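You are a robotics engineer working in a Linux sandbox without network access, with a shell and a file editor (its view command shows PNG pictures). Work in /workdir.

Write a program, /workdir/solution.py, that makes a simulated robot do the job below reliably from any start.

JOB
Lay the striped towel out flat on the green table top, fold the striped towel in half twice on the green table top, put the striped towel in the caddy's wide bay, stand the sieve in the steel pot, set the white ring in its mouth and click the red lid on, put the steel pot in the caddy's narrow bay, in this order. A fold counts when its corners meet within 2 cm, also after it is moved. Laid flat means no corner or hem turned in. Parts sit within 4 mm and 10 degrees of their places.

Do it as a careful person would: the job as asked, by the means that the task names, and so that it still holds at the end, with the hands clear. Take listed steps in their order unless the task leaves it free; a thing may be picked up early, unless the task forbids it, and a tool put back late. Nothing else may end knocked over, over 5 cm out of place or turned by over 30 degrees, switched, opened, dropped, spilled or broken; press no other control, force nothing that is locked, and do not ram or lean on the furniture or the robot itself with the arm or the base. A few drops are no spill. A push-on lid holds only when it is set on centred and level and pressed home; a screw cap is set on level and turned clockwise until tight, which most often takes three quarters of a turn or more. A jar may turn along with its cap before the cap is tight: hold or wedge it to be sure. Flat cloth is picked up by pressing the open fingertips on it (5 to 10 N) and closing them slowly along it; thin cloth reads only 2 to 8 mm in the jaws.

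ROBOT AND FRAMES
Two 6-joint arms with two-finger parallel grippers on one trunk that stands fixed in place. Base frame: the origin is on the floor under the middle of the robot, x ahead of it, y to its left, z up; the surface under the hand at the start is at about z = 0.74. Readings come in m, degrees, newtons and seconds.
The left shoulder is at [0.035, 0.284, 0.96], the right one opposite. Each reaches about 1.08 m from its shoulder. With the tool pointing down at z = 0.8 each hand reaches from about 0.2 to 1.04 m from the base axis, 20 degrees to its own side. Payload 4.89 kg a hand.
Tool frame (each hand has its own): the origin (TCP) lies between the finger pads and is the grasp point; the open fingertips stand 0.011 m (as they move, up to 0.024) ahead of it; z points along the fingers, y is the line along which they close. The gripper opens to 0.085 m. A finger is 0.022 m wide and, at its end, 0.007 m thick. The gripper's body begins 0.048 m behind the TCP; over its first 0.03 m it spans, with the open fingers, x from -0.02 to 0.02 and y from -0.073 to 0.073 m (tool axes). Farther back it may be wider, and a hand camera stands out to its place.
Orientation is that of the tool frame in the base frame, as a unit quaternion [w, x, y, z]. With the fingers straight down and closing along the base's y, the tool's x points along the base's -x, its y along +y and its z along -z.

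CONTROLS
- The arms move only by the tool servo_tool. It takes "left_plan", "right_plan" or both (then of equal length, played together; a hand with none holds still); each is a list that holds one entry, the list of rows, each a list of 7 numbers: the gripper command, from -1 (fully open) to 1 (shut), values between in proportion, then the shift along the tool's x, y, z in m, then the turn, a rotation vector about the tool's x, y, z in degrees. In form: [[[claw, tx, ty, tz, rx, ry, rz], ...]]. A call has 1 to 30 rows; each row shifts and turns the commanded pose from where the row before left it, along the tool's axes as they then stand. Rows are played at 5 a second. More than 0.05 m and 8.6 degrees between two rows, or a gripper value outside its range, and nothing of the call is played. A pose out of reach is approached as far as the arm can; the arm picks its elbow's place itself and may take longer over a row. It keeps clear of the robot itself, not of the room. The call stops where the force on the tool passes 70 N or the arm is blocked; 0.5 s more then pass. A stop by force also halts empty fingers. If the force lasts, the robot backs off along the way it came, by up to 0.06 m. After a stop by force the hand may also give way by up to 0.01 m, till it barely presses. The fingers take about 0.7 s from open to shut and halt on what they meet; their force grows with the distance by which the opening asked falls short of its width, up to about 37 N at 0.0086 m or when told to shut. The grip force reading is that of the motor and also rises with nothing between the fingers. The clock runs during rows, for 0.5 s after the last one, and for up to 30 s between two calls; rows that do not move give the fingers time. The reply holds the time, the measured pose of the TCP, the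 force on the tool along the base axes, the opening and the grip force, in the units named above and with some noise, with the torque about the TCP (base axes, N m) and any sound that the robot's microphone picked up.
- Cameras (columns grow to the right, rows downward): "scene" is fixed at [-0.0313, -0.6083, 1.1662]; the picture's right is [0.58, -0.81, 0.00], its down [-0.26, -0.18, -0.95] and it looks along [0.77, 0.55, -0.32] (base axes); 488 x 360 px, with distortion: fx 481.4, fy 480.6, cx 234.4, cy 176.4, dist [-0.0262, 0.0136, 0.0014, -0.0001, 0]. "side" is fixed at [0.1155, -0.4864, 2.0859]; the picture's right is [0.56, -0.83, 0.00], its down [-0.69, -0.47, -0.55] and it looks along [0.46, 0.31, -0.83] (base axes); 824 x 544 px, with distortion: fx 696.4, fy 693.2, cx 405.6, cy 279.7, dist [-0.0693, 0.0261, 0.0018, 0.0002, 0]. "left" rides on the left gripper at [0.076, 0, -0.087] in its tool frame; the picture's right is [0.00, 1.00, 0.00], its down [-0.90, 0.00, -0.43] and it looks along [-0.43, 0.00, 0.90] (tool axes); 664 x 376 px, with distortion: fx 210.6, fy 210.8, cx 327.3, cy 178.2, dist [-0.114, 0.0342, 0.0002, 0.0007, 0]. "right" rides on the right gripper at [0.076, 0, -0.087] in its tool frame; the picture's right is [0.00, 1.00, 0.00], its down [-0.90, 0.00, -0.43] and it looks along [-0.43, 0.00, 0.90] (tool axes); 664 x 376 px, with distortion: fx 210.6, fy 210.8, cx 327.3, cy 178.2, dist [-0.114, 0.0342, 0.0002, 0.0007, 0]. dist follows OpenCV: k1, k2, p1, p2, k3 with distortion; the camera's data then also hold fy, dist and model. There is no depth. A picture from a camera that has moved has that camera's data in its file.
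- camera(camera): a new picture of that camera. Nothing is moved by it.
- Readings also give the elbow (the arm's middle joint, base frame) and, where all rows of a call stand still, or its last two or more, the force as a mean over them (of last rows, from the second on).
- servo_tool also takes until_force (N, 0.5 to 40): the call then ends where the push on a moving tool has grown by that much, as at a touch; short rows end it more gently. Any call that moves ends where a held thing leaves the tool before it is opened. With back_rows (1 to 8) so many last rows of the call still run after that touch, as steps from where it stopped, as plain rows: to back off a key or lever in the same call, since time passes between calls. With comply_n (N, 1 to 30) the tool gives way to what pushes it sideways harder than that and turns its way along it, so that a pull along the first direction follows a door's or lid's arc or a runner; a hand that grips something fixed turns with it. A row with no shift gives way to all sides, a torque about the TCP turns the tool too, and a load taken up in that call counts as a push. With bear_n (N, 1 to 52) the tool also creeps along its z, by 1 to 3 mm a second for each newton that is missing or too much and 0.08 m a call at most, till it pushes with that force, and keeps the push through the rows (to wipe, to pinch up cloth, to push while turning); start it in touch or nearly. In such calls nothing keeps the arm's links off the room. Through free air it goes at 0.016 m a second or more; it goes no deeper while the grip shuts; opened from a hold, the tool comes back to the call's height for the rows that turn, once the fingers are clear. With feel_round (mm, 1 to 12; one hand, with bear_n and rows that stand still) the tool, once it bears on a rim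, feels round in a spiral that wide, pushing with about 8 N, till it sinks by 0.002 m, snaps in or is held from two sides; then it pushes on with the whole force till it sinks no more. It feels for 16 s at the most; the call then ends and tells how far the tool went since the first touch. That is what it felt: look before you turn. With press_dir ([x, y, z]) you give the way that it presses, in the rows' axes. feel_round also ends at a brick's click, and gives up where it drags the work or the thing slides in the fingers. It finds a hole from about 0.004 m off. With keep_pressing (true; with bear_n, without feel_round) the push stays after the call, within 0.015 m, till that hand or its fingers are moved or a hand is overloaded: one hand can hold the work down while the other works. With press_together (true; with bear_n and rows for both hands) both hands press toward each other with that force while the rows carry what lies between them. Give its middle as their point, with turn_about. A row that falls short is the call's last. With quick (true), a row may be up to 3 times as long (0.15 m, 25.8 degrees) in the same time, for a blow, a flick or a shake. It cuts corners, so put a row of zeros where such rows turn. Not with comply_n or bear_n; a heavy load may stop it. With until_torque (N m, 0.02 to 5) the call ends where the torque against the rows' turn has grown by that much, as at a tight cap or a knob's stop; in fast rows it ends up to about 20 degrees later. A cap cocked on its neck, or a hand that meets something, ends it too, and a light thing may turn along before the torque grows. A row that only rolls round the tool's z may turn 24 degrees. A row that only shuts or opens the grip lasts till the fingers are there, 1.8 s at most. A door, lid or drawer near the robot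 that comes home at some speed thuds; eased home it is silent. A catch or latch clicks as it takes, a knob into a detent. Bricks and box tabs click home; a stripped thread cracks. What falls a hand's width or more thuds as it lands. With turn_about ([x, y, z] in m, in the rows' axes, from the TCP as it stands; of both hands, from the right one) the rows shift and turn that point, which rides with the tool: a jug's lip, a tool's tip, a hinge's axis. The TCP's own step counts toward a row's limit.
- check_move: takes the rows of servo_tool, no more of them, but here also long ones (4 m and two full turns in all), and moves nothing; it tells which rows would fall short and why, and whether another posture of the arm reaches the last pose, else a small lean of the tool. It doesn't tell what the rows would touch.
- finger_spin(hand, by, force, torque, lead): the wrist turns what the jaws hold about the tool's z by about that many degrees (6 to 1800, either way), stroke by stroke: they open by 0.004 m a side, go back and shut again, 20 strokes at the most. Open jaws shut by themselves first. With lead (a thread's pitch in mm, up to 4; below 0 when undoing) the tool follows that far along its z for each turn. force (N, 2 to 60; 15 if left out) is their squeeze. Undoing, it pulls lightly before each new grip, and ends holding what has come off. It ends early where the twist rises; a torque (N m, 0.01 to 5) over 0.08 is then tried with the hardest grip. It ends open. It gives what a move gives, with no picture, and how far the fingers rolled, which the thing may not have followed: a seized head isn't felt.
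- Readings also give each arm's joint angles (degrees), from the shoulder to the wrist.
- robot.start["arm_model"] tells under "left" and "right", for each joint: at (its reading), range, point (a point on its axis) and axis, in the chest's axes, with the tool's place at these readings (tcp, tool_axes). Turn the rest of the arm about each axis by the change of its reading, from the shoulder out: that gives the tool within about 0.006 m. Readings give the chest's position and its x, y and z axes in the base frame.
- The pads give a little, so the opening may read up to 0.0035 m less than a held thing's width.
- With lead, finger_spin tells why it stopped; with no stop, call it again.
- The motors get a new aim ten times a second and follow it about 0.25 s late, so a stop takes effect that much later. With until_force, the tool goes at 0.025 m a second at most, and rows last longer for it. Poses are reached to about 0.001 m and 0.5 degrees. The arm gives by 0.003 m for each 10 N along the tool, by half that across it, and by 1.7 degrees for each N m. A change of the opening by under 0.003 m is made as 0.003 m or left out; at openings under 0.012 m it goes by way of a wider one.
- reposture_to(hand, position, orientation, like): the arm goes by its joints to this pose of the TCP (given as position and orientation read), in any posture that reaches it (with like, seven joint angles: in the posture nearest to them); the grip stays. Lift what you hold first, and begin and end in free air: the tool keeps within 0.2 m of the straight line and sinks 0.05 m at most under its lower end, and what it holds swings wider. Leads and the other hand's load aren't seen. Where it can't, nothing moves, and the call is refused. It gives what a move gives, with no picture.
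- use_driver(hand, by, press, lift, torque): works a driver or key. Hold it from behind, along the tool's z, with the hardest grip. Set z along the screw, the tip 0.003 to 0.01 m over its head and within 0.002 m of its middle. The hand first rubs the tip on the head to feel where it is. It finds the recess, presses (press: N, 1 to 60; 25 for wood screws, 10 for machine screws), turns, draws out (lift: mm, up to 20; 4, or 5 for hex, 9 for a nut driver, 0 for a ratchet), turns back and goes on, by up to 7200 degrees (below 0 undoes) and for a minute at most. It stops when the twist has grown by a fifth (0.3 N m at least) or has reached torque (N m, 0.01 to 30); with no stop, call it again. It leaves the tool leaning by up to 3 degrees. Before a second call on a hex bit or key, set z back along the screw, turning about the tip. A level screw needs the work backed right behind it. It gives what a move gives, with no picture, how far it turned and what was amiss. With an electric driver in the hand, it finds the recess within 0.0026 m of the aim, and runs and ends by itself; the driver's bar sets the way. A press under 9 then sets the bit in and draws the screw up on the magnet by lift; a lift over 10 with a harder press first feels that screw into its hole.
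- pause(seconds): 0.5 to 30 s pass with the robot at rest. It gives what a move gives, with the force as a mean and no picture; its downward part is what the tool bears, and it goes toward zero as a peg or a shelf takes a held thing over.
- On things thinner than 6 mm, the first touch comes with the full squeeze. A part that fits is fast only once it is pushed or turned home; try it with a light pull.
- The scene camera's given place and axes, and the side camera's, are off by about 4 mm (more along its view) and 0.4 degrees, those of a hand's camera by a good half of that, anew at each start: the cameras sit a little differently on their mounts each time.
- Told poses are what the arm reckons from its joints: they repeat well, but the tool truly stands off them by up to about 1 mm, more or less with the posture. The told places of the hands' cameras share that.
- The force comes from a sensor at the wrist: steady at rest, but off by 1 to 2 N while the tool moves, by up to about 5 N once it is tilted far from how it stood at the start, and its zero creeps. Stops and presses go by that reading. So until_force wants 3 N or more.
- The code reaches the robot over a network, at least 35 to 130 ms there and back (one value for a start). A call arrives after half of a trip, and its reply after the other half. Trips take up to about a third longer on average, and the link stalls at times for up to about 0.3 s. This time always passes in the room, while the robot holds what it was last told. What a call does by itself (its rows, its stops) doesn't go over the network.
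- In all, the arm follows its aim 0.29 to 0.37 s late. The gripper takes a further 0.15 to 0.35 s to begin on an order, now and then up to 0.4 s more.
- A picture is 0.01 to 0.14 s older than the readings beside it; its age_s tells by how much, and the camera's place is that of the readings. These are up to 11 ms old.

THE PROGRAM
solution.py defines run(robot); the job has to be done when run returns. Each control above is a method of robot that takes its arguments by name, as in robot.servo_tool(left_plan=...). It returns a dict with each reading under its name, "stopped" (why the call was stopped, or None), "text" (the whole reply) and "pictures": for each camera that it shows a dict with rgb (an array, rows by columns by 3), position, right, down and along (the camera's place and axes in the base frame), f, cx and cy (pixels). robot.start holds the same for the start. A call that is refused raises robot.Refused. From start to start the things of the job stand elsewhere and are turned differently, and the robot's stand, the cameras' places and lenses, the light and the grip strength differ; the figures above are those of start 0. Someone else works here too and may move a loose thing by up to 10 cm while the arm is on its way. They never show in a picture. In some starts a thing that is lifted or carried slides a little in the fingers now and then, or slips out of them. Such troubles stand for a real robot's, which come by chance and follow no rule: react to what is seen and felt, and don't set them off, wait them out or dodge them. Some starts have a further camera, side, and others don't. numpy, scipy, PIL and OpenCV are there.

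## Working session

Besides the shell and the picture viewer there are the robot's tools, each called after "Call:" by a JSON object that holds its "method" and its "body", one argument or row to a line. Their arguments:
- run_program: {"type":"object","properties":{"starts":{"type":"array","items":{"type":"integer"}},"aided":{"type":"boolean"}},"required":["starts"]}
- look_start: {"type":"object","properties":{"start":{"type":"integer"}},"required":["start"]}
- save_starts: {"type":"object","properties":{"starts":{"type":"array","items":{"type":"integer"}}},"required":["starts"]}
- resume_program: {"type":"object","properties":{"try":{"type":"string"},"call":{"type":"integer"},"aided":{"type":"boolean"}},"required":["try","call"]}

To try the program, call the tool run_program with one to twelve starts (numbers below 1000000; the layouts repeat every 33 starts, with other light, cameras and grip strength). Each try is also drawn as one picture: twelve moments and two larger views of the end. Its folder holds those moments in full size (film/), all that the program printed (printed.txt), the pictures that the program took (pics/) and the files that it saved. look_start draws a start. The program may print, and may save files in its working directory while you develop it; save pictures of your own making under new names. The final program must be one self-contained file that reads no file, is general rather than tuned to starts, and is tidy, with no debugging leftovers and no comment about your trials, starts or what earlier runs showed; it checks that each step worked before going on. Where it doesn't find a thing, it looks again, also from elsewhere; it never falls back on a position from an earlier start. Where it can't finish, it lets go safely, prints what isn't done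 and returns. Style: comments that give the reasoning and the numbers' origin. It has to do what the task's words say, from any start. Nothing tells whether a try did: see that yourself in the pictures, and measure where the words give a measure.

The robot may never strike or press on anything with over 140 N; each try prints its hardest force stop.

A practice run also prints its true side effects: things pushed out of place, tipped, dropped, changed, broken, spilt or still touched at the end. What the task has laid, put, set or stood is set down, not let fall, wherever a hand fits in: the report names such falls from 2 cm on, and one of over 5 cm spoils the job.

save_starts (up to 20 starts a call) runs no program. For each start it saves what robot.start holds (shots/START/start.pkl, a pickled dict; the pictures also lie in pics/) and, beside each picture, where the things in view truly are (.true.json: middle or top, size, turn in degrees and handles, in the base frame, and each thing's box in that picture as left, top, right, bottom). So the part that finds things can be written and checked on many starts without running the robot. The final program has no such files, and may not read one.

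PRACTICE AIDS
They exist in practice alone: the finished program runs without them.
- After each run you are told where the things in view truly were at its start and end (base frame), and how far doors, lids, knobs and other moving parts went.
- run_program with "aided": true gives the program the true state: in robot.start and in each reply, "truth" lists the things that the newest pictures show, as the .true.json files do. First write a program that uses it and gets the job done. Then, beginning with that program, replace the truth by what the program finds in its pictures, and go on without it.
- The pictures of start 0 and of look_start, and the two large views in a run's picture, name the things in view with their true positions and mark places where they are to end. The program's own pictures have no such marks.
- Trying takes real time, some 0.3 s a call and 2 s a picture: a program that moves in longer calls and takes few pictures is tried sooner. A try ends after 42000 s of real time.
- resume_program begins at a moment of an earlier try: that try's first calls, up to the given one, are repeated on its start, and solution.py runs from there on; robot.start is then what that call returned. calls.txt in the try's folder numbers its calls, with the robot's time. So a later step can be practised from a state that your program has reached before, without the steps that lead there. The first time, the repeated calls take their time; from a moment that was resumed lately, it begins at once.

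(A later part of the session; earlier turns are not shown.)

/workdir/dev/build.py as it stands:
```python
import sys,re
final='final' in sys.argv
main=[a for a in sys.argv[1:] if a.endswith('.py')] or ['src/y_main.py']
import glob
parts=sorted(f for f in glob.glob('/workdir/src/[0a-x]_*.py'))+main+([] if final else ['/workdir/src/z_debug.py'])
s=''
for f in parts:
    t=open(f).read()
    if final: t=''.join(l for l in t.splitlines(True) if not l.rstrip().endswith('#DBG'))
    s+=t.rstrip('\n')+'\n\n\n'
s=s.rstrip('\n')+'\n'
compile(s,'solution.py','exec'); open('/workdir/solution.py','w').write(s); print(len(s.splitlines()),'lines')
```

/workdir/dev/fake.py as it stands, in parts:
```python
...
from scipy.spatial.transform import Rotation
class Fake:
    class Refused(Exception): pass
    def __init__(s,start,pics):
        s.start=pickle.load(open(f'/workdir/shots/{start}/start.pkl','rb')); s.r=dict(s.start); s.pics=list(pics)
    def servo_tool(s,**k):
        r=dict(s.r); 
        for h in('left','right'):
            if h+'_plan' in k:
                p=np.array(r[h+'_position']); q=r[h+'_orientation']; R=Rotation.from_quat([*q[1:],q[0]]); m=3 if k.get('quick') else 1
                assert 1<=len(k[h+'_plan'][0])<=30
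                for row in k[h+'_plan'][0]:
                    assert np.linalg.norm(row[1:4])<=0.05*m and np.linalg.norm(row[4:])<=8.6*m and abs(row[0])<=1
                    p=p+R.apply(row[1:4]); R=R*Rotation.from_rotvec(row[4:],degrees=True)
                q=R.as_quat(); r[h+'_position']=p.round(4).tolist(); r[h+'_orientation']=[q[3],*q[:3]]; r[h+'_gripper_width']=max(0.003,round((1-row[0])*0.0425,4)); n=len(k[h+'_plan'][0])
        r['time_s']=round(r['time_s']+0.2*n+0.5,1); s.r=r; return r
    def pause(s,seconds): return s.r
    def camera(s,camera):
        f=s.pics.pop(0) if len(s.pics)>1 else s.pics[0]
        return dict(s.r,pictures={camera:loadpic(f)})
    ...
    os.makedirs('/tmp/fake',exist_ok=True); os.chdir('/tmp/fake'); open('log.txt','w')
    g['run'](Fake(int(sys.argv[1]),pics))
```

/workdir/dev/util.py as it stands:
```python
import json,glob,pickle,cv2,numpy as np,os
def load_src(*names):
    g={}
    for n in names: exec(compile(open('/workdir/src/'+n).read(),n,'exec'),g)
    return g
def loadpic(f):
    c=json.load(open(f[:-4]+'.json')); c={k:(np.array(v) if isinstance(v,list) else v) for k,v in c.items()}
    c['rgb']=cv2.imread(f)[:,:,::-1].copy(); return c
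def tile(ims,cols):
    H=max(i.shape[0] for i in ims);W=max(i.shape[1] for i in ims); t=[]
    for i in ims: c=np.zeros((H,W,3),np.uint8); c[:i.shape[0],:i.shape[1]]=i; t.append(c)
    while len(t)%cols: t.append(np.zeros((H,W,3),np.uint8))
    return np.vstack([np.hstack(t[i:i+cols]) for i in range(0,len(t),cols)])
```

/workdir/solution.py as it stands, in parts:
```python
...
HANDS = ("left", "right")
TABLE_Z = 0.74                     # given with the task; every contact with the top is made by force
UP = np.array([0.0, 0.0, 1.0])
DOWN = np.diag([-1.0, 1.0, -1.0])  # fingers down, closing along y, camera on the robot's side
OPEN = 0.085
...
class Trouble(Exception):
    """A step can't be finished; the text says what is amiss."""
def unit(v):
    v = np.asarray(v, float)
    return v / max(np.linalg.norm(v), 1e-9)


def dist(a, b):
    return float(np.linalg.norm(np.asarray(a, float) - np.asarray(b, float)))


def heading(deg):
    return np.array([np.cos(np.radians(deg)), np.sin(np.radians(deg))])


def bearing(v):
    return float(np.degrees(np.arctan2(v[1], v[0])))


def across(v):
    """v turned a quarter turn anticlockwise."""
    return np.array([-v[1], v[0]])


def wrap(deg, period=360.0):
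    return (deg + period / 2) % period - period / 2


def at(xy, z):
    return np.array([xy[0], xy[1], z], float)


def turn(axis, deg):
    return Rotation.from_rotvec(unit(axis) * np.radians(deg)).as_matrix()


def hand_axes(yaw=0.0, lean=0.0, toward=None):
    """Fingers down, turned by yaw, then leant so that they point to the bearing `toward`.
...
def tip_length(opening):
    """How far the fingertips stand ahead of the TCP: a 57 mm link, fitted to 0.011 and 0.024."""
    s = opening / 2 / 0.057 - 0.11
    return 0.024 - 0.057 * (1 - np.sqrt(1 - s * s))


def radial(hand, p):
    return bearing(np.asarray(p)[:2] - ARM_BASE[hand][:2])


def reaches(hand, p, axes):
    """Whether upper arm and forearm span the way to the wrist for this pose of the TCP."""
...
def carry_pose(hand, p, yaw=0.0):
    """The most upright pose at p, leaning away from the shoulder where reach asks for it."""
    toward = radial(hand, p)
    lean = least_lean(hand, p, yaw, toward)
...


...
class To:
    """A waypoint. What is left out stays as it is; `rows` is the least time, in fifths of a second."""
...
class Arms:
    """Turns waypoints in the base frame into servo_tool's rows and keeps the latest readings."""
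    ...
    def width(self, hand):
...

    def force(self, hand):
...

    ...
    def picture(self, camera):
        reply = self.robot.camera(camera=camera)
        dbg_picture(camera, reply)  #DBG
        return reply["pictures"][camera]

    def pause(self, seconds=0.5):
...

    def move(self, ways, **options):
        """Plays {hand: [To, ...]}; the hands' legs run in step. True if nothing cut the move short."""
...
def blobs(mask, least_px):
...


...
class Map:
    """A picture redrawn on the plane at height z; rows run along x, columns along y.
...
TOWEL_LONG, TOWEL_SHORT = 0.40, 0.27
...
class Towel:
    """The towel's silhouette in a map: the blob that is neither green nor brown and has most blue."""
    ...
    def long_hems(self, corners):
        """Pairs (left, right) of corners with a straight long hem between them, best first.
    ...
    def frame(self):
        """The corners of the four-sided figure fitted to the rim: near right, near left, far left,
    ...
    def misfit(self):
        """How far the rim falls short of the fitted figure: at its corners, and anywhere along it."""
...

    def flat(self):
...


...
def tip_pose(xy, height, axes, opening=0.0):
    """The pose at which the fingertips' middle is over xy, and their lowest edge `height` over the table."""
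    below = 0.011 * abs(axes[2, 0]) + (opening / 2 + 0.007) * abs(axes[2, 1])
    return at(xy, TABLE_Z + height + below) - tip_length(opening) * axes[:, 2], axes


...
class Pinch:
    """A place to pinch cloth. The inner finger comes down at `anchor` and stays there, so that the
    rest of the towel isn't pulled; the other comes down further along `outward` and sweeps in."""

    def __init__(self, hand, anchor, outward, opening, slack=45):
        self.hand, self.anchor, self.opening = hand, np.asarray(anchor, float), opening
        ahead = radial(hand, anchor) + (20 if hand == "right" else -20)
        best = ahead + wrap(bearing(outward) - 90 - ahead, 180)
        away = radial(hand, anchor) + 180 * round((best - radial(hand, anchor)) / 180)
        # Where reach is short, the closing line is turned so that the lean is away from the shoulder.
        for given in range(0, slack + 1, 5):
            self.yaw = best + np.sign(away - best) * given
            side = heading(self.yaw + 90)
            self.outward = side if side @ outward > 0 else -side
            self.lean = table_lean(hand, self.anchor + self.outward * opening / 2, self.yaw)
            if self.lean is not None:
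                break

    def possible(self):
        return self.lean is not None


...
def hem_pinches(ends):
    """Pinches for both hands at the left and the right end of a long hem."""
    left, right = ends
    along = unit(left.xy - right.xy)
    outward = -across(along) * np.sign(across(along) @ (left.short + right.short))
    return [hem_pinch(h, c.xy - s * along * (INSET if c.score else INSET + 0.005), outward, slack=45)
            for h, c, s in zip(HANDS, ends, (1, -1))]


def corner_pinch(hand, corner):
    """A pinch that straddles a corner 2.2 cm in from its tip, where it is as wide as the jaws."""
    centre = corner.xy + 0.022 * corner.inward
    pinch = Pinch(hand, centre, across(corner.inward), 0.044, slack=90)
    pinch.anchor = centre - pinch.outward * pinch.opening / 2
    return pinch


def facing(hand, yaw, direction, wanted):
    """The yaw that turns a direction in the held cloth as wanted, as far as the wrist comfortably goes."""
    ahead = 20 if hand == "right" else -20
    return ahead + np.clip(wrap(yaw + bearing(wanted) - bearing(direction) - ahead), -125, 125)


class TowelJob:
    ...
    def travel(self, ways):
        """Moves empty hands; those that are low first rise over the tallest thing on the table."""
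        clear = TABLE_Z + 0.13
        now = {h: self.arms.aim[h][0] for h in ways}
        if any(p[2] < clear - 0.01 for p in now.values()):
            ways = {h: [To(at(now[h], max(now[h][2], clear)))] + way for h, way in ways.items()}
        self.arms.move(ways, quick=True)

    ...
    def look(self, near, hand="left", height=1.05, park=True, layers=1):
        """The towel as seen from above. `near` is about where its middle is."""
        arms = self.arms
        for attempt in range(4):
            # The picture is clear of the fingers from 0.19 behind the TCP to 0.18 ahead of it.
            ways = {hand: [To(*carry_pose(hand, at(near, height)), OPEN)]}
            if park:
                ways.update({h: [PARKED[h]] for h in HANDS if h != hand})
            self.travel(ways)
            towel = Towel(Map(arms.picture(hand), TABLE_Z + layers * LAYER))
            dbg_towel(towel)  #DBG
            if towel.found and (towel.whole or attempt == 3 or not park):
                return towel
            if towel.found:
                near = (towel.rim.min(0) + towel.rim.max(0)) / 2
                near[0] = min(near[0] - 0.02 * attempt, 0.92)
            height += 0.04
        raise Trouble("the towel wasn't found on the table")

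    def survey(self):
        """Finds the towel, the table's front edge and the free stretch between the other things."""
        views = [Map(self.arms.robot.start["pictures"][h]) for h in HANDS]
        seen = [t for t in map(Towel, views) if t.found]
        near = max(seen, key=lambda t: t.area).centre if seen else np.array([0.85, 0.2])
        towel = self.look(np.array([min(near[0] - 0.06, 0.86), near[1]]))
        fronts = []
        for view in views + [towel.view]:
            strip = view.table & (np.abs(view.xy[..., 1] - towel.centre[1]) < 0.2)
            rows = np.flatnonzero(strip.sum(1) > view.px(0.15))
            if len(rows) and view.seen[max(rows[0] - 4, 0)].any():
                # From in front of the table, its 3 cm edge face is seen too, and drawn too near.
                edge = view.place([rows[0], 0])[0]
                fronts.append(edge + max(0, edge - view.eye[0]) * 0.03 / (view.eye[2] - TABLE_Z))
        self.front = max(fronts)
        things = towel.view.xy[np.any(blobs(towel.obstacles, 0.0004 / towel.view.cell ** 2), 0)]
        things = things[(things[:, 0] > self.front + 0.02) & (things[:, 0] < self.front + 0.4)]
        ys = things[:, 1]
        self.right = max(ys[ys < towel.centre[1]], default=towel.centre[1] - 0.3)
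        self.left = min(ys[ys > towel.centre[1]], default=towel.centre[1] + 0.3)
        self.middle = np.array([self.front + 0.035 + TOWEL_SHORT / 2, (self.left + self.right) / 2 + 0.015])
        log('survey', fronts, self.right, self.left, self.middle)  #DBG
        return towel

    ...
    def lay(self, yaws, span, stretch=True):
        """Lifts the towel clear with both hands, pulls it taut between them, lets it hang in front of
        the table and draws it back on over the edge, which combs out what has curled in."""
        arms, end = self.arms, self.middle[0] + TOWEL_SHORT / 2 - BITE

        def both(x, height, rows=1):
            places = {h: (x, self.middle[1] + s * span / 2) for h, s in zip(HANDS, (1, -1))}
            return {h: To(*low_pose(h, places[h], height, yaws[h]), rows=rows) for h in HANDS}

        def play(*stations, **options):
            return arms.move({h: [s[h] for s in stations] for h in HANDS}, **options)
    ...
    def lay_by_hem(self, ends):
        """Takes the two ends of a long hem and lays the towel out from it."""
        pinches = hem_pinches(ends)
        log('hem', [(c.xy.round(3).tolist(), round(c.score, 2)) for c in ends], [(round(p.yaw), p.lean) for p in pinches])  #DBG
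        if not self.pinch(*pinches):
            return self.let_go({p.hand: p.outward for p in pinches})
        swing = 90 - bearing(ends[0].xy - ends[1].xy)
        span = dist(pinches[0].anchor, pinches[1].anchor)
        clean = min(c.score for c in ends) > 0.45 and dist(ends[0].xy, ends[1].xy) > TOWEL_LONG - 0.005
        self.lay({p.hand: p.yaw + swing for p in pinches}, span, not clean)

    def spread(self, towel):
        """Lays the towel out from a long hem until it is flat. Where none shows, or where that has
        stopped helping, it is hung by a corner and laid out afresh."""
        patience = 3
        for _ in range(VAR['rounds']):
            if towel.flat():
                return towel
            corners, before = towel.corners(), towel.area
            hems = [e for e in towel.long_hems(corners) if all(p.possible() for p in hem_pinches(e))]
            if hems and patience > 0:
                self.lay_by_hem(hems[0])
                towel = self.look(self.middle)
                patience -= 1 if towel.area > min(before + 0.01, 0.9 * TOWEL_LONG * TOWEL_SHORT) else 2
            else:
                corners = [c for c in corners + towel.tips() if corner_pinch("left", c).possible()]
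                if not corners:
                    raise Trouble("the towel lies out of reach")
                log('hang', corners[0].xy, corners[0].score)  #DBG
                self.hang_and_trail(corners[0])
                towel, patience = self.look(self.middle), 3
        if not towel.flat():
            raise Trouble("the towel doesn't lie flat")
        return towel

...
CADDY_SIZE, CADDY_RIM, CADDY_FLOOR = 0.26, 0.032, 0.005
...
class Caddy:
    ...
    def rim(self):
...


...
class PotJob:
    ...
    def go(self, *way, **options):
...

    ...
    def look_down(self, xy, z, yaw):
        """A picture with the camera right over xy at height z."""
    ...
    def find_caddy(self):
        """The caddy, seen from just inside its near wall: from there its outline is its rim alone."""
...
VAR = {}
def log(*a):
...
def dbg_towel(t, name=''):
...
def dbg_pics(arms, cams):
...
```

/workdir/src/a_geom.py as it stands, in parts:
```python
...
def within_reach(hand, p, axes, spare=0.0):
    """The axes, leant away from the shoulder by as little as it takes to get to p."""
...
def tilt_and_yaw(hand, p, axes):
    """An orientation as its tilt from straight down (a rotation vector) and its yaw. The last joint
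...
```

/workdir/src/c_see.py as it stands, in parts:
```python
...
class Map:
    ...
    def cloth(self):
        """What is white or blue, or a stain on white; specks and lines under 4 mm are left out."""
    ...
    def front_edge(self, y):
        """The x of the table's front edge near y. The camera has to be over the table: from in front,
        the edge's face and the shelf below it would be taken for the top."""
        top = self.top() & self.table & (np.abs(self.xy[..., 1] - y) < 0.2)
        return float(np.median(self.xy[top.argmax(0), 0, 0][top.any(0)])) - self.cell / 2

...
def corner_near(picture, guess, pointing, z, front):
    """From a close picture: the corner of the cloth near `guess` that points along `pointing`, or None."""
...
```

```bash
cd /workdir && cat > src/d_towel.py <<'EOF'
# ----------------------------------------------------------------------------------------------
# Handling the towel
# ----------------------------------------------------------------------------------------------

INSET = 0.018       # from the corner along the hem, so that the 22 mm finger is wholly on the cloth
LAYER = 0.002       # the towel's thickness
OVERHANG = 0.04     # of the folded towel over the table's edge, for a finger to get under it
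AHEAD = np.array([1.0, 0.0])
PARKED = {"left": To((0.6, 0.42, 1.02), DOWN, OPEN), "right": To((0.62, -0.25, 1.02), DOWN, OPEN)}


def tip_pose(xy, height, axes, opening=0.0):
    """The pose at which the fingertips' middle is over xy, and their lowest edge `height` over the table."""
    below = 0.011 * abs(axes[2, 0]) + (opening / 2 + 0.007) * abs(axes[2, 1])
    return at(xy, TABLE_Z + height + below) - tip_length(opening) * axes[:, 2], axes


def table_lean(hand, places, yaw):
    """The least lean about the closing line that brings the fingertips to the places, or None. A lean
    that lowers the hand's camera is kept to 34 degrees, which leaves it 5 cm over the table."""
    for lean in sorted(range(-44, 35, 2), key=abs):
        if all(reaches(hand, *tip_pose(xy, 0.01, hand_axes(yaw, lean))) for xy in places):
            return lean
    return None


def low_pose(hand, xy, height, yaw):
    """Fingertips level, `height` over xy, and as upright as the reach allows."""
    p, axes = tip_pose(xy, height, hand_axes(yaw, table_lean(hand, [xy], yaw) or 0))
    return tip_pose(xy, height, within_reach(hand, p, axes))


class Pinch:
    """A place to pinch cloth. The inner finger comes down at `anchor` and stays there, so that the
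    rest of the towel isn't pulled; the other comes down further along `outward` and sweeps in."""

    def __init__(self, hand, anchor, outward, opening, slack=45):
        self.hand, self.anchor, self.opening = hand, np.asarray(anchor, float), opening
        # Of the two yaws that close along `outward`, the one with the camera away from the other hand.
        ahead = radial(hand, anchor) + (20 if hand == "right" else -20)
        self.square = ahead + wrap(bearing(outward) - 90 - ahead, 180)
        away = self.square + wrap(radial(hand, anchor) - self.square, 180)
        # Where reach is short, the closing line is turned so that the lean is away from the shoulder.
        for given in range(0, slack + 1, 5):
            self.yaw = self.square + np.sign(away - self.square) * min(given, abs(away - self.square))
            side = heading(self.yaw + 90)
            self.outward = side if side @ outward > 0 else -side
            self.lean = table_lean(hand, [self.anchor, self.anchor + self.outward * opening / 2], self.yaw)
            if self.lean is not None:
                break

    def possible(self):
        return self.lean is not None

    def ready(self, dip=0):
        """The pose with the open fingertips just over the cloth; `dip` lowers the outer one."""
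        axes = turn(at(across(self.outward), 0), dip) @ hand_axes(self.yaw, self.lean)
        return tip_pose(self.anchor + self.outward * self.opening / 2, 0.005, axes, self.opening)


def hem_pinch(hand, place, outward, bite):
    """A pinch that takes `bite` of the hem at `place`; the outer finger starts just off the cloth."""
    return Pinch(hand, place - bite * outward, outward, bite + 0.006)


def hem_pinches(ends, bite=0.034):
    """Pinches for both hands at the left and the right end of a long hem."""
    left, right = ends
    along = unit(left.xy - right.xy)
    outward = -across(along) * np.sign(across(along) @ (left.short + right.short))
    return [hem_pinch(h, c.xy - s * along * (INSET if c.score else INSET + 0.005), outward, bite)
            for h, c, s in zip(HANDS, ends, (1, -1))]


def corner_pinch(hand, corner):
    """A pinch that straddles a corner 2.2 cm in from its tip, where it is as wide as the jaws."""
    centre, side = corner.xy + 0.022 * corner.inward, across(corner.inward)
    side = side * np.sign(side @ heading(radial(hand, centre)))
    pinch = Pinch(hand, centre, side, 0.044, slack=90)
    pinch.anchor = centre - pinch.outward * pinch.opening / 2
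    return pinch


def facing(hand, yaw, direction, wanted):
    """The yaw that turns a direction in the held cloth as wanted, as far as the wrist comfortably goes."""
    ahead = 20 if hand == "right" else -10
    return ahead + np.clip(wrap(yaw + bearing(wanted) - bearing(direction) - ahead), -125, 125)


class TowelJob:
    def __init__(self, arms):
        self.arms = arms
        self.front = self.right = self.left = None      # the free part of the table
        self.middle = None                              # where the towel is laid out

    def travel(self, ways):
        """Moves empty hands; those that are low first rise over the tallest thing on the table."""
        clear = TABLE_Z + 0.13
        now = {h: self.arms.aim[h][0] for h in ways}
        if any(p[2] < clear - 0.01 for p in now.values()):
            ways = {h: [To(at(now[h], max(now[h][2], clear)))] + way for h, way in ways.items()}
        return self.arms.move(ways, quick=True)

    # ---- looking

    def view(self, near, hand="left", height=1.05, park=True, layers=1):
        """A map from above. It is clear of the fingers from 0.19 behind `near` to 0.18 ahead of it."""
        ways = {h: [PARKED[h]] for h in HANDS if h != hand and park}
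        self.travel({hand: [To(*carry_pose(hand, at(near, height)), OPEN)], **ways})
        return Map(self.arms.picture(hand), TABLE_Z + layers * LAYER)

    def look(self, near, height=1.05, layers=1):
        """The towel as seen from above, from higher up or elsewhere if it isn't wholly in view."""
        lookouts = [(0.8, 0.25), (0.9, 0.1), (0.78, -0.05)]
        for attempt in range(5):
            towel = Towel(self.view(near, height=height + 0.03 * attempt, layers=layers))
            dbg_towel(towel)  #DBG
            if towel.found and (towel.whole or attempt >= 3):
                return towel
            if towel.found:
                near = (towel.rim.min(0) + towel.rim.max(0)) / 2
                near[0] = min(near[0] - 0.02 * attempt, 0.92)
            elif lookouts:
                near = lookouts.pop(0)
        raise Trouble("the towel wasn't found on the table")

    def survey(self):
        """Finds the towel, the table's front edge and the free stretch between the other things."""
        seen = [Towel(Map(self.arms.robot.start["pictures"][h])) for h in HANDS]
        near = max((t for t in seen if t.found), key=lambda t: t.area, default=None)
        near = np.array([0.85, 0.2]) if near is None else near.centre
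        towel = self.look(np.array([min(near[0] - 0.06, 0.86), near[1]]))
        things = towel.view.xy[np.any(blobs(towel.obstacles, 0.0004 / towel.view.cell ** 2), 0)]
        self.front = self.view((0.78, towel.centre[1]), height=1.0, layers=0).front_edge(towel.centre[1])
        ys = things[(things[:, 0] > self.front + 0.02) & (things[:, 0] < self.front + 0.4), 1]
        self.right = max(ys[ys < towel.centre[1]], default=towel.centre[1] - 0.3)
        self.left = min(ys[ys > towel.centre[1]], default=towel.centre[1] + 0.3)
        self.middle = np.array([self.front + 0.03 + TOWEL_SHORT / 2, (self.left + self.right) / 2 + 0.01])
        log('survey', self.front, self.right, self.left, self.middle)  #DBG
        return towel

    # ---- taking hold and letting go

    def hover(self, *pinches):
        ways = {}
        for pinch in pinches:
            p, axes = pinch.ready()
            ways[pinch.hand] = [To(p - 0.05 * axes[:, 2] + 0.015 * UP, axes, pinch.opening)]
        return self.travel(ways)

    def pinch(self, *pinches, dip=0):
        """From hovering, presses the open fingertips on the cloth and closes them along it. True if
        every hand then holds cloth; if not, all have let go."""
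        arms, down, shut = self.arms, {}, {}
        for pinch in pinches:
            p, axes = pinch.ready(dip)
            down[pinch.hand] = [To(p + 0.012 * UP, axes, rows=2), To(p)]
            p = p - 0.004 * UP
            sweep = pinch.opening / 2 * at(pinch.outward, np.sin(np.radians(dip)))
            # The gripper follows about a row later than the arm, so it is sent off a row earlier.
            shut[pinch.hand] = [To(p), To(), To(opening=0.8 * pinch.opening), To(p - 0.8 * sweep, opening=0, rows=4),
                                To(p - sweep), To(rows=2)]
        hands = list(down)
        if arms.move(down):
            arms.move(shut, bear_n=7)
            if any(arms.width(h) > 0.012 for h in hands):
                arms.pause()
            if self.holding(*hands):
                return True
        arms.move({h: [To(arms.aim[h][0] + 0.012 * UP), To(opening=0.04, rows=3), To(rows=2),
                       To(arms.aim[h][0] + 0.06 * UP, rows=2)] for h in hands})
        return False

    def holding(self, *hands):
        """Cloth reads 2 to 8 mm in the jaws (a small loop less), empty jaws 0."""
        return all(0.0008 < self.arms.width(h) < 0.02 and self.arms.opening[h] == 0 for h in hands)

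    def let_go(self, outward, length):
        """Opens a little and draws the jaws outward, so that the inner finger lays the held end over."""
        ways = {}
        for hand, direction in outward.items():
            p = self.arms.aim[hand][0] + length * at(direction, 0)
            ways[hand] = [To(opening=0.022, rows=3), To(rows=2), To(p, rows=4), To(p + 0.05 * UP, rows=2)]
        self.arms.move(ways)

    # ---- spreading

    def yaw(self, hand):
        return tilt_and_yaw(hand, *self.arms.aim[hand])[1]

    def trail(self, hand, yaw):
        """Lifts the towel till it hangs free from one hand, then lowers it toward that hand's side, so
        that its lowest corners trail behind. True if the hand still holds it."""
        arms, side = self.arms, 1 if hand == "left" else -1
        x, y = self.front + 0.14, self.right + 0.11 if hand == "left" else self.left - 0.16
        top = np.hypot(TOWEL_LONG, TOWEL_SHORT) + 0.04
        now = arms.aim[hand][0]
        way = [To(at(now, max(now[2], TABLE_Z + 0.2)))]
        for shift, height in ((0, top), (0.1, top - 0.08), (0.24, top - 0.2), (0.42, top - 0.36)):
            way.append(To(*carry_pose(hand, (x, y + side * shift, TABLE_Z + height), yaw), rows=4))
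        arms.move({hand: way})
        return self.holding(hand)

    def put_down(self, trailing=False):
        """With one hand or none left on the towel, it is laid along the table and let go."""
        arms = self.arms
        held = [h for h in HANDS if self.holding(h)]
        held = held[:1]
        self.travel({h: [To(opening=0.04), PARKED[h]] for h in HANDS if h not in held})
        for hand in held:
            if trailing or self.trail(hand, np.clip(self.yaw(hand), -90, 90)):
                xy = np.array([self.front + 0.14, np.clip(arms.aim[hand][0][1], self.right + 0.1, self.left - 0.1)])
                arms.move({hand: [To(*low_pose(hand, xy, 0.04, self.yaw(hand)), rows=4)]})
                self.let_go({hand: AHEAD}, 0.0)

    def hang_and_trail(self, corner):
        """Lifts the towel by one corner and trails it. The right hand takes a corner of the trailing
        end, the one on the same long hem if it shows, and both lay the towel out."""
        arms = self.arms
        first = corner_pinch("left", corner)
        if not (self.hover(first) and self.pinch(first)):
            return
        yaw = facing("left", first.yaw, corner.inward, (0, -1))
        if not self.trail("left", yaw):
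            return self.put_down()
        end = Towel(self.view((self.front + 0.17, self.right + 0.19), "right", 1.0, park=False))
        dbg_towel(end)  #DBG
        if not end.found:
            return self.put_down(trailing=True)
        held = arms.aim["left"][0][:2]
        tip = end.tip(end.rim[end.rim[:, 1].argmin()])
        corners = [c for c in end.corners() if c.score > 0.4 and c.xy[1] < tip.xy[1] + 0.14]
        on_hem = [c for c in corners if c.xy[1] > tip.xy[1] + 0.035 and unit(held - c.xy) @ c.long > 0.8]
        choice = on_hem + [c for c in corners if c.xy[1] < tip.xy[1] + 0.035] + [tip]
        # The hands keep 22 cm apart, and both fingers have to come down on the table.
        pinches = [corner_pinch("right", c) for c in choice if c.xy[1] < held[1] - 0.22 and c.xy[0] > self.front + 0.01]
        second = next((p for p in pinches if p.possible()), None)
        log('trail', [(c.xy.round(3).tolist(), round(float(c.score), 2)) for c in choice], 'on_hem', len(on_hem), second and (second.yaw, second.lean))  #DBG
        if not (second and self.hover(second) and self.pinch(second) and self.holding("left")):
            return self.put_down(trailing=True)
        self.lay({"left": yaw, "right": second.yaw}, min(dist(arms.aim["left"][0], arms.aim["right"][0]) - 0.03, 0.42))

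    def lay(self, yaws, span, bite=0.034, stretch=True):
        """Lifts the towel clear with both hands, pulls it taut between them, lets it hang in front of
        the table and draws it back on over the edge, which combs out what has curled in."""
        arms, end = self.arms, self.middle[0] + TOWEL_SHORT / 2 - bite - 0.45 * VAR['above']

        def both(x, height, rows=1):
            places = {h: np.array([x, self.middle[1] + s * span / 2]) for h, s in zip(HANDS, (1, -1))}
            return {h: To(*low_pose(h, places[h], height, yaws[h]), rows=rows) for h in HANDS}

        def play(*stations, **options):
            return arms.move({h: [s[h] for s in stations] for h in HANDS}, **options)

        rise = {h: To(arms.aim[h][0] + max(0, TABLE_Z + 0.12 - arms.aim[h][0][2]) * UP) for h in HANDS}
        if not (play(rise, both(self.front + 0.1, 0.3, 5)) and self.holding(*HANDS)):
            return self.put_down()
        if stretch:
            span = 0.45
            play(both(self.front + 0.1, 0.3), until_force=3)
            # A hem gives about 4 mm for each newton; all but a little of that is handed back.
            pull = (arms.force("right")[1] - arms.force("left")[1]) / 2
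            tips = [arms.aim[h][0] + tip_length(0) * arms.aim[h][1][:, 2] for h in HANDS]
            span = tips[0][1] - tips[1][1] - 0.004 * max(0, pull - 0.7)
            log('span', span, pull)  #DBG
        if not self.holding(*HANDS):
            return self.put_down()
        # Held closer together than a long hem's ends, it would hang too deep to come back on in full.
        out = [both(self.front - 0.07, 0.26), both(self.front - 0.06, 0.1, 4)] if span > 0.32 else [both(self.front + 0.05, 0.42)]
        back = [both(end - 0.11, 0.09, 7), both(end - 0.04, 0.04, 3), both(end, VAR['above'], 3)]
        if not (play(*out, *back) and self.holding(*HANDS)):
            return self.put_down()
        self.let_go({h: AHEAD for h in HANDS}, bite)

    def lay_by_hem(self, ends):
        """Takes the two ends of a long hem and lays the towel out from it."""
        # Two clean corners a full hem apart need no stretching, and a smaller bite creases them less.
        clean = min(c.score for c in ends) > 0.45 and dist(ends[0].xy, ends[1].xy) > TOWEL_LONG - 0.005
        bite = VAR['bite'] if clean else 0.034
        pinches = hem_pinches(ends, bite)
        log('hem', clean, [(c.xy.round(3).tolist(), round(float(c.score), 2)) for c in ends], [(round(p.yaw), p.lean) for p in pinches])  #DBG
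        if all(p.possible() for p in pinches) and self.hover(*pinches) and self.pinch(*pinches):
            swing = 90 - bearing(ends[0].xy - ends[1].xy)
            self.lay({p.hand: p.yaw + swing for p in pinches}, dist(pinches[0].anchor, pinches[1].anchor), bite, not clean)

    def spread(self, towel):
        """Lays the towel out from a long hem until it is flat. Where none shows, or where that has
        stopped helping, it is hung by a corner and laid out afresh."""
        patience = 3
        for _ in range(VAR['rounds']):
            if towel.flat():
                return towel
            corners, before = towel.corners(), towel.area
            hems = [e for e in towel.long_hems(corners) if all(p.possible() for p in hem_pinches(e))]
            if hems and patience > 0:
                self.lay_by_hem(hems[0])
                towel = self.look(self.middle)
                patience -= 1 if towel.area > min(before + 0.01, 0.9 * TOWEL_LONG * TOWEL_SHORT) else 2
            else:
                corners = [c for c in corners + towel.tips() if corner_pinch("left", c).possible()]
                if not corners:
                    raise Trouble("the towel lies out of reach")
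                log('hang', corners[0].xy, corners[0].score)  #DBG
                self.hang_and_trail(corners[0])
                towel, patience = self.look(self.middle), 3
        if not towel.flat():
            raise Trouble("the towel doesn't lie flat")
        return towel

    # ---- folding

    def fold(self, grips, outward, layers, bite, inset, above):
        """Brings corners onto their partners. `grips` gives for each hand the corner to take, the one
        to put it on, and the direction in which both stand out sideways; `outward` points to the hem
        that is taken. Each corner is measured again from close by, just before it is needed."""
        arms, level = self.arms, TABLE_Z + layers * LAYER

        def pinch_at(hand, corner):
            return hem_pinch(hand, corner - inset * grips[hand][2], outward, bite)

        pinches = [pinch_at(h, g[0]) for h, g in grips.items()]
        if not (all(p.possible() for p in pinches) and self.hover(*pinches)):
            return False
        corners = {h: corner_near(arms.picture(h), g[0], outward + g[2], level, self.front) for h, g in grips.items()}
        if any(c is None or dist(c, grips[h][0]) > 0.02 for h, c in corners.items()):
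            return False
        pinches = [pinch_at(h, c) for h, c in corners.items()]
        log('fold', layers, [(round(p.yaw), p.lean) for p in pinches])  #DBG
        if not (all(p.possible() for p in pinches) and self.pinch(*pinches, dip=2 * (layers - 1))):
            return False

        def finish(pinch, corner):
            # Let go from `above`, the hanging curve flattens out and puts the end 0.45 of that further.
            return corner - inset * grips[pinch.hand][2] + (bite + 0.45 * above) * outward

        def station(pinch, xy, height, part=1.0, rows=2):
            # A closing line that was turned for reach has to end up mirrored, like the cloth.
            yaw = pinch.yaw + 2 * part * (pinch.square - pinch.yaw)
            return To(*low_pose(pinch.hand, xy, 2 * layers * LAYER + height, yaw), rows=rows)

        # The arc is as high as the cloth allows: a wide bend rolls over without dragging the lower half.
        ways, ends = {}, {p.hand: finish(p, grips[p.hand][1]) for p in pinches}
        for p in pinches:
            way = ends[p.hand] - p.anchor
            ways[p.hand] = [station(p, p.anchor + part * way, max(height * dist(way, 0), above * 2 * part), part)
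                            for part, height in ((0.1, 0.12), (0.3, 0.34), (0.5, 0.46), (0.7, 0.4))]
            ways[p.hand].append(station(p, ends[p.hand] + 0.03 * outward, above + 0.022, rows=3))
        arms.move(ways)
        for attempt in range(3):
            moved = 0.0
            for p in pinches:
                guess = ends[p.hand] - finish(p, np.zeros(2))
                corner = corner_near(arms.picture(p.hand), guess, grips[p.hand][2] - outward, level, self.front)
                if corner is not None:
                    moved, ends[p.hand] = max(moved, dist(corner, guess)), finish(p, corner)
            if attempt and moved < 0.004:
                break
            arms.move({p.hand: [station(p, ends[p.hand], above, rows=4)] for p in pinches})
        log('release', [(h, e.round(4).tolist()) for h, e in ends.items()])  #DBG
        self.let_go({h: -outward for h in grips}, bite + 0.45 * above)
        dbg_pics(arms, list(grips))  #DBG
        return True

    def fold_lengthwise(self, towel):
        near_right, near_left, far_left, far_right = towel.frame()
        along = unit(near_left + far_left - near_right - far_right)
        grips = {"left": (far_left, near_left, along), "right": (far_right, near_right, -along)}
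        return self.fold(grips, -across(along), 1, VAR['bite'], INSET, VAR['above'])

    def fold_across(self, towel):
        near_right, near_left, far_left, far_right = towel.frame()
        along = unit(near_left - near_right)
        return self.fold({"left": (near_left, near_right, across(along))}, along, 2, 0.036, VAR['inset2'], 0.02)

    # ---- putting away

    def slide_to_edge(self, towel):
        """Turns and slides the folded towel under two fingertips till its open end overhangs the edge."""
        arms = self.arms
        near_right, near_left, far_left, far_right = towel.frame()
        centre = (near_right + near_left + far_left + far_right) / 4
        along = (near_left + far_left - near_right - far_right) / 2
        length = dist(along, 0)
        goal = np.array([self.front - OVERHANG + length / 2, self.right + 0.17])
        p, axes = tip_pose(centre, 0.011, hand_axes(bearing(along) - 90), 0.07)
        self.travel({"left": [To(p + 0.06 * UP, axes, 0.07)]})
        arms.move({"left": [To(p + 0.012 * UP, rows=2), To(p)]})
        low = p[2] - 0.005
        arms.move({"left": [To(at(p, low)), To(rows=2), To(at(goal, low), hand_axes(-90), rows=14), To()]}, bear_n=5)
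        arms.move({"left": [To(at(goal, low + 0.02), rows=2), To(at(goal, low + 0.06))]})
        return goal, length

    def stow(self, towel, caddy):
        arms = self.arms
        goal, length = self.slide_to_edge(towel)
        towel = self.look(goal + [0.03, 0], height=0.98, layers=4)
        self.front = towel.view.front_edge(goal[1])
        _, _, far_left, far_right = frame = towel.frame()
        along = unit(far_left + far_right - frame[0] - frame[1])
        on_table = ((far_left + far_right)[0] / 2 - self.front) / along[0]
        gap = 0.007
        grip = (far_left + far_right) / 2 - (on_table + gap) * along
        bite = length - on_table - gap
        log('stow', frame, self.front, bite, bearing(along))  #DBG

        def station(xy, height, heading, lean, rows):
            axes = hand_axes(bearing(heading) + 90, lean, bearing(heading))
            p = at(xy, TABLE_Z + height) - tip_length(0) * axes[:, 2]
            return To(p, within_reach("right", p, axes), rows=rows)

        middle = 3 * LAYER
        self.travel({"left": [PARKED["left"]], "right": [station(grip - 0.09 * along, 0.2, along, 85, 1), To(opening=0.07)]})
        arms.move({"right": [station(grip - 0.06 * along, middle, along, 85, 5), station(grip, middle, along, 85, 4)]})
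        dbg_pics(arms, ["right"])  #DBG
        arms.move({"right": [To(opening=0, rows=5), To(rows=2)]})
        dbg_pics(arms, ["right"])  #DBG
        inward = across(caddy.narrow_side)
        inward = inward * np.sign(inward[0])
        hang, above = length - bite, VAR['above3']
        end = caddy.wide_bay - (length / 2 - bite - 0.45 * above) * inward
        top = hang + 0.09
        arms.move({"right": [station(grip + 0.01 * along, 0.05, along, 70, 3), station(grip + 0.07 * along, 0.13, along, 45, 4),
                             station(grip + 0.8 * hang * along, hang + 0.01, along, 15, 4),
                             station(grip + 0.8 * hang * along, top, along, 10, 2),
                             station(end + (hang + 0.005) * inward, top, inward, 10, 12), To(rows=3)]})
        dbg_pics(arms, ["scene", "right"])  #DBG
        floor = CADDY_FLOOR + 2 * LAYER
        arms.move({"right": [station(end + (hang + 0.005) * inward, hang + 0.03, inward, 10, 3),
                             station(end + (hang - 0.04) * inward, hang - 0.025, inward, 20, 3),
                             station(end + 0.03 * inward, floor + 0.035 + above, inward, 25, 6),
                             station(end, floor + above, inward, 25, 3)]})
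        dbg_pics(arms, ["right"])  #DBG
        self.let_go({"right": -inward}, min(bite - 0.005, 0.028))
        dbg_pics(arms, ["right"])  #DBG
EOF
cat > dev/e5.py <<'EOF'
def counter():
    import fcntl
    with open('/tmp/ctr','r+') as f:
        fcntl.flock(f,fcntl.LOCK_EX); v=int(f.read()); f.seek(0); f.write(str(v+1)); return v
def sides(t):
    f=t.frame(); return np.linalg.norm(f-np.roll(f,-1,0),axis=1), t.misfit()[1]
def run(robot):
    v=counter()
    VAR.update(rounds=7,bite=[0.02,0.026,0.032][v%3],above=[0.012,0.02][v//3%2],inset2=[0.045,0.066][v//6%2],above3=[0.018,0.026][v%2])
    log(VAR)
    arms=Arms(robot); job=TowelJob(arms); pot=PotJob(arms)
    try:
        t=job.survey()
        for _ in range(2):
            t=job.spread(t); log('FLAT')
            ok=job.fold_lengthwise(t); t=job.look(job.middle-[0.04,0],height=1.02,layers=2); log('FOLD1',ok,*sides(t))
            if ok: break
        else: return
        for _ in range(2):
            ok=job.fold_across(t); t=job.look(job.middle-[0.04,0.08],height=0.98,layers=4); log('FOLD2',ok,*sides(t))
            if ok: break
        else: return
        job.travel({"left":[PARKED["left"]]})
        caddy=CADDY(pot); job.travel({"right":[PARKED["right"]]})
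        job.stow(t,caddy)
        pot.look_down(caddy.wide_bay-[0.06,0],1.03,0); log('STOWED')
    except Trouble as e: log('TROUBLE',e)
def CADDY(pot):
    if _os.getcwd()!='/tmp/fake': return pot.find_caddy()
    class C: narrow_side=np.array([0,-1.]); wide_bay=np.array([0.905,-0.213])
    return C
EOF
python3 dev/build.py dev/e5.py; cat > /tmp/t.py <<'EOF'
import sys; sys.path.insert(0,'dev')
from util import *
g={}; exec(compile(open('solution.py').read(),'solution.py','exec'),g); globals().update(g)
os.chdir('/tmp/fake')
# reach of fold-1 pinches in the worst layouts
for x,y in ((0.908,-0.02),(0.958,-0.02),(0.968,-0.02),(0.908,0.08),(0.92,0.09),(0.935,0.1),(0.98,0.0)):
    p=hem_pinch('right',np.array([x,y+0.018]),AHEAD,0.026); q=hem_pinch('left',np.array([x,y+0.39]),AHEAD,0.026); print(x,y,p.yaw,p.lean,q.yaw,q.lean)
os.chdir('/workdir')
# front edge + towel finding on all look pictures of run 019
import re
for s in (0,1,2,3,5,8,10,18,22,26,31):
    out=[]
    for f in sorted(glob.glob(f'runs/019_start{s}/pics/*_left.png'))[1:12]:
        P=loadpic(f)
        if P['position'][2]<1.05: continue
        v=Map(P,0.74); t=Towel(Map(P))
        out.append(f"{P['position'][0]:.2f}:{v.front_edge(0.2):.4f}/{t.area/0.108 if t.found else 0:.2f}")
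    print(s,*out)
EOF
python3 /tmp/t.py
```

```text
1467 lines
0.908 -0.02 90.0 14 -90.0 0
0.958 -0.02 80.0 30 -90.0 0
0.968 -0.02 75.0 30 -90.0 0
0.908 0.08 85.0 30 -90.0 0
0.92 0.09 79.99999999999999 34 -90.0 0
0.935 0.1 70.0 34 -90.0 0
0.98 0.0 70.00000000000001 34 -90.0 0
0 0.77:0.6530/0.26 0.70:0.6050/0.65 0.69:0.6050/0.86 0.70:0.6050/1.07 0.65:0.6050/0.49
1 0.77:0.6490/0.24 0.70:0.6050/0.27 0.70:0.6050/0.25 0.70:0.6050/0.23 0.70:0.6050/0.23 0.70:0.6050/0.22 0.70:0.6050/0.22
2 0.78:0.6630/0.23 0.68:0.6030/0.66 0.70:0.6030/1.10 0.65:0.7410/0.55 0.65:0.7430/0.30
3 0.78:0.6630/0.20 0.70:0.6030/0.20 0.72:0.6030/0.22 0.70:0.6030/0.20 0.70:0.6030/0.21 0.70:0.6030/0.18 0.70:0.6030/0.83
5 0.78:0.6630/0.24 0.71:0.6090/0.91 0.73:0.6090/0.90 0.71:0.6090/1.07 0.65:0.6090/0.60 0.65:0.6090/0.30
8 0.78:0.6630/0.22 0.70:0.6050/0.20 0.70:0.6050/0.65 0.70:0.6050/0.23 0.70:0.6050/0.21 0.57:0.6030/0.00 0.57:0.6030/0.00 0.57:0.6030/0.00 0.57:0.6030/0.00
10 0.76:0.6430/0.23 0.68:0.6010/0.56 0.70:0.6030/0.99 0.70:0.6010/1.10 0.65:0.6030/0.56
18 0.78:0.6750/0.23 0.73:0.6550/0.64 0.73:0.6550/0.94 0.73:0.6550/1.06
22 0.78:0.6650/0.24 0.75:0.6550/0.24 0.75:0.6550/0.27 0.71:0.6590/0.00 0.71:0.6590/0.00 0.71:0.6590/0.00 0.71:0.6590/0.00
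26 0.78:0.6630/0.25 0.70:0.6050/0.30 0.70:0.6050/0.63 0.70:0.6050/1.06
31 0.78:0.6630/0.20 0.77:0.6030/0.29 0.77:0.6030/0.29 0.77:0.6030/0.29 0.77:0.6030/0.29 0.77:0.6030/0.29 0.77:0.6030/0.29 0.77:0.6030/0.29 0.77:0.6030/0.29 0.77:0.6030/0.29 0.77:0.6030/0.29
```

```bash
cd /workdir && python3 - <<'EOF'
s=open('src/c_see.py').read()
s=s.replace("return float(np.median(self.xy[top.argmax(0), 0, 0][top.any(0)])) - self.cell / 2","return float(np.percentile(self.xy[top.argmax(0), 0, 0][top.any(0)], 30)) - self.cell / 2")
open('src/c_see.py','w').write(s)
s=open('src/d_towel.py').read()
s=s.replace("gap = 0.007","gap = 0.008")
open('src/d_towel.py','w').write(s)
s=open('dev/fake.py').read()
s=s.replace("p=p+R.apply(row[1:4]); R=R*Rotation.from_rotvec(row[4:],degrees=True)\n","""p=p+R.apply(row[1:4]); R=R*Rotation.from_rotvec(row[4:],degrees=True); check(h,p,R.as_matrix(),r['time_s'],(1-row[0])*0.0425)
""")
s=s.replace("class Fake:","""def check(h,p,A,t,w):
    if not g['reaches'](h,p,A,0.009): print('REACH',t,h,p)
    al=g['heading'](g['arm_heading'](h,p-0.242*A[:,2])); ax=g['at'](g['across'](al),0); d=g['unit'](np.cross(A[:,2],ax))
    q6=np.degrees(np.arctan2(d@A[:,1],-d@A[:,0])); q5=np.degrees(np.arccos(A[:,2]@ax))
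    if abs(q6)>160 or not 25<q5<155: print('WRIST',t,h,p,round(q6),round(q5))
    for name,pt,m in (('cam',(0.076,0,-0.087),0.04),('link',(0,0.068,-0.07),0.01),('link',(0,-0.068,-0.07),0.01)):
        x=p+A@pt
        if x[0]>0.6-m and x[2]<0.74+m: print('LOW',name,t,h,x)
class Fake:""")
s=s.replace("    g['run'](","    g['corner_near']=lambda pic,guess,*a: guess+0.002\n    g['run'](")
open('dev/fake.py','w').write(s)
EOF
python3 dev/build.py dev/e5.py; ls runs/019_start5/pics/*_left.png runs/019_start5/pics/*_right.png | xargs -n1 basename | tr '\n' ' '; P=runs/019_start5/pics; time python3 dev/fake.py 5 $P/002_left.png $P/018_left.png $P/008_right.png $P/018_left.png $P/033_left.png 2>&1 | tail -20; cut -c1-150 /tmp/fake/log.txt | tail -30
```

```text
1467 lines
000_left.png 000_right.png 002_left.png 010_right.png 024_left.png 026_left.png 042_left.png 049_left.png 050_right.png 058_left.png 065_left.png 067_left.png 069_left.png 073_right.png 080_right.png 082_right.png 087_right.png 089_right.png 095_right.png   File "/workdir/dev/fake.py", line 37, in <module>
    g['run'](Fake(int(sys.argv[1]),pics))
    ~~~~~~~~^^^^^^^^^^^^^^^^^^^^^^^^^^^^^
  File "/workdir/solution.py", line 1378, in run
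    t=job.survey()
  File "/workdir/solution.py", line 662, in survey
    self.front = self.view((0.78, towel.centre[1]), height=1.0, layers=0).front_edge(towel.centre[1])
                 ~~~~~~~~~^^^^^^^^^^^^^^^^^^^^^^^^^^^^^^^^^^^^^^^^^^^^^^^
  File "/workdir/solution.py", line 638, in view
    return Map(self.arms.picture(hand), TABLE_Z + layers * LAYER)
               ~~~~~~~~~~~~~~~~~^^^^^^
  File "/workdir/solution.py", line 164, in picture
    reply = self.robot.camera(camera=camera)
  File "/workdir/dev/fake.py", line 31, in camera
    return dict(s.r,pictures={camera:loadpic(f)})
                                     ~~~~~~~^^^
  File "/workdir/dev/util.py", line 7, in loadpic
    c=json.load(open(f[:-4]+'.json')); c={k:(np.array(v) if isinstance(v,list) else v) for k,v in c.items()}
                ~~~~^^^^^^^^^^^^^^^^
FileNotFoundError: [Errno 2] No such file or directory: '/workdir/runs/019_start5/pics/018_left.json'
{'rounds': 7, 'bite': 0.02, 'above': 0.012, 'inset2': 0.045, 'above3': 0.018}
[1] t=1.1 +1.1 3 rows {'quick': True} | l [0.86, 0.2115, 1.05] e=[0.0, -0.0, 0.0] F=[0.0, 0.0, 0.0] w=0.085 | r [0.62, -0.25, 1.02] e=[0.0, 0.0, 0.0] 
[2] cam left
[3] t=2.0 +0.9 2 rows {'quick': True} | l [0.78, 0.211, 1.0] e=[0.0, -0.0, 0.0] F=[0.0, 0.0, 0.0] w=0.085 | r [0.62, -0.25, 1.02] e=[0.0, 0.0, 0.0] F=
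real	0m0.541s
user	0m0.668s
sys	0m0.070s
```

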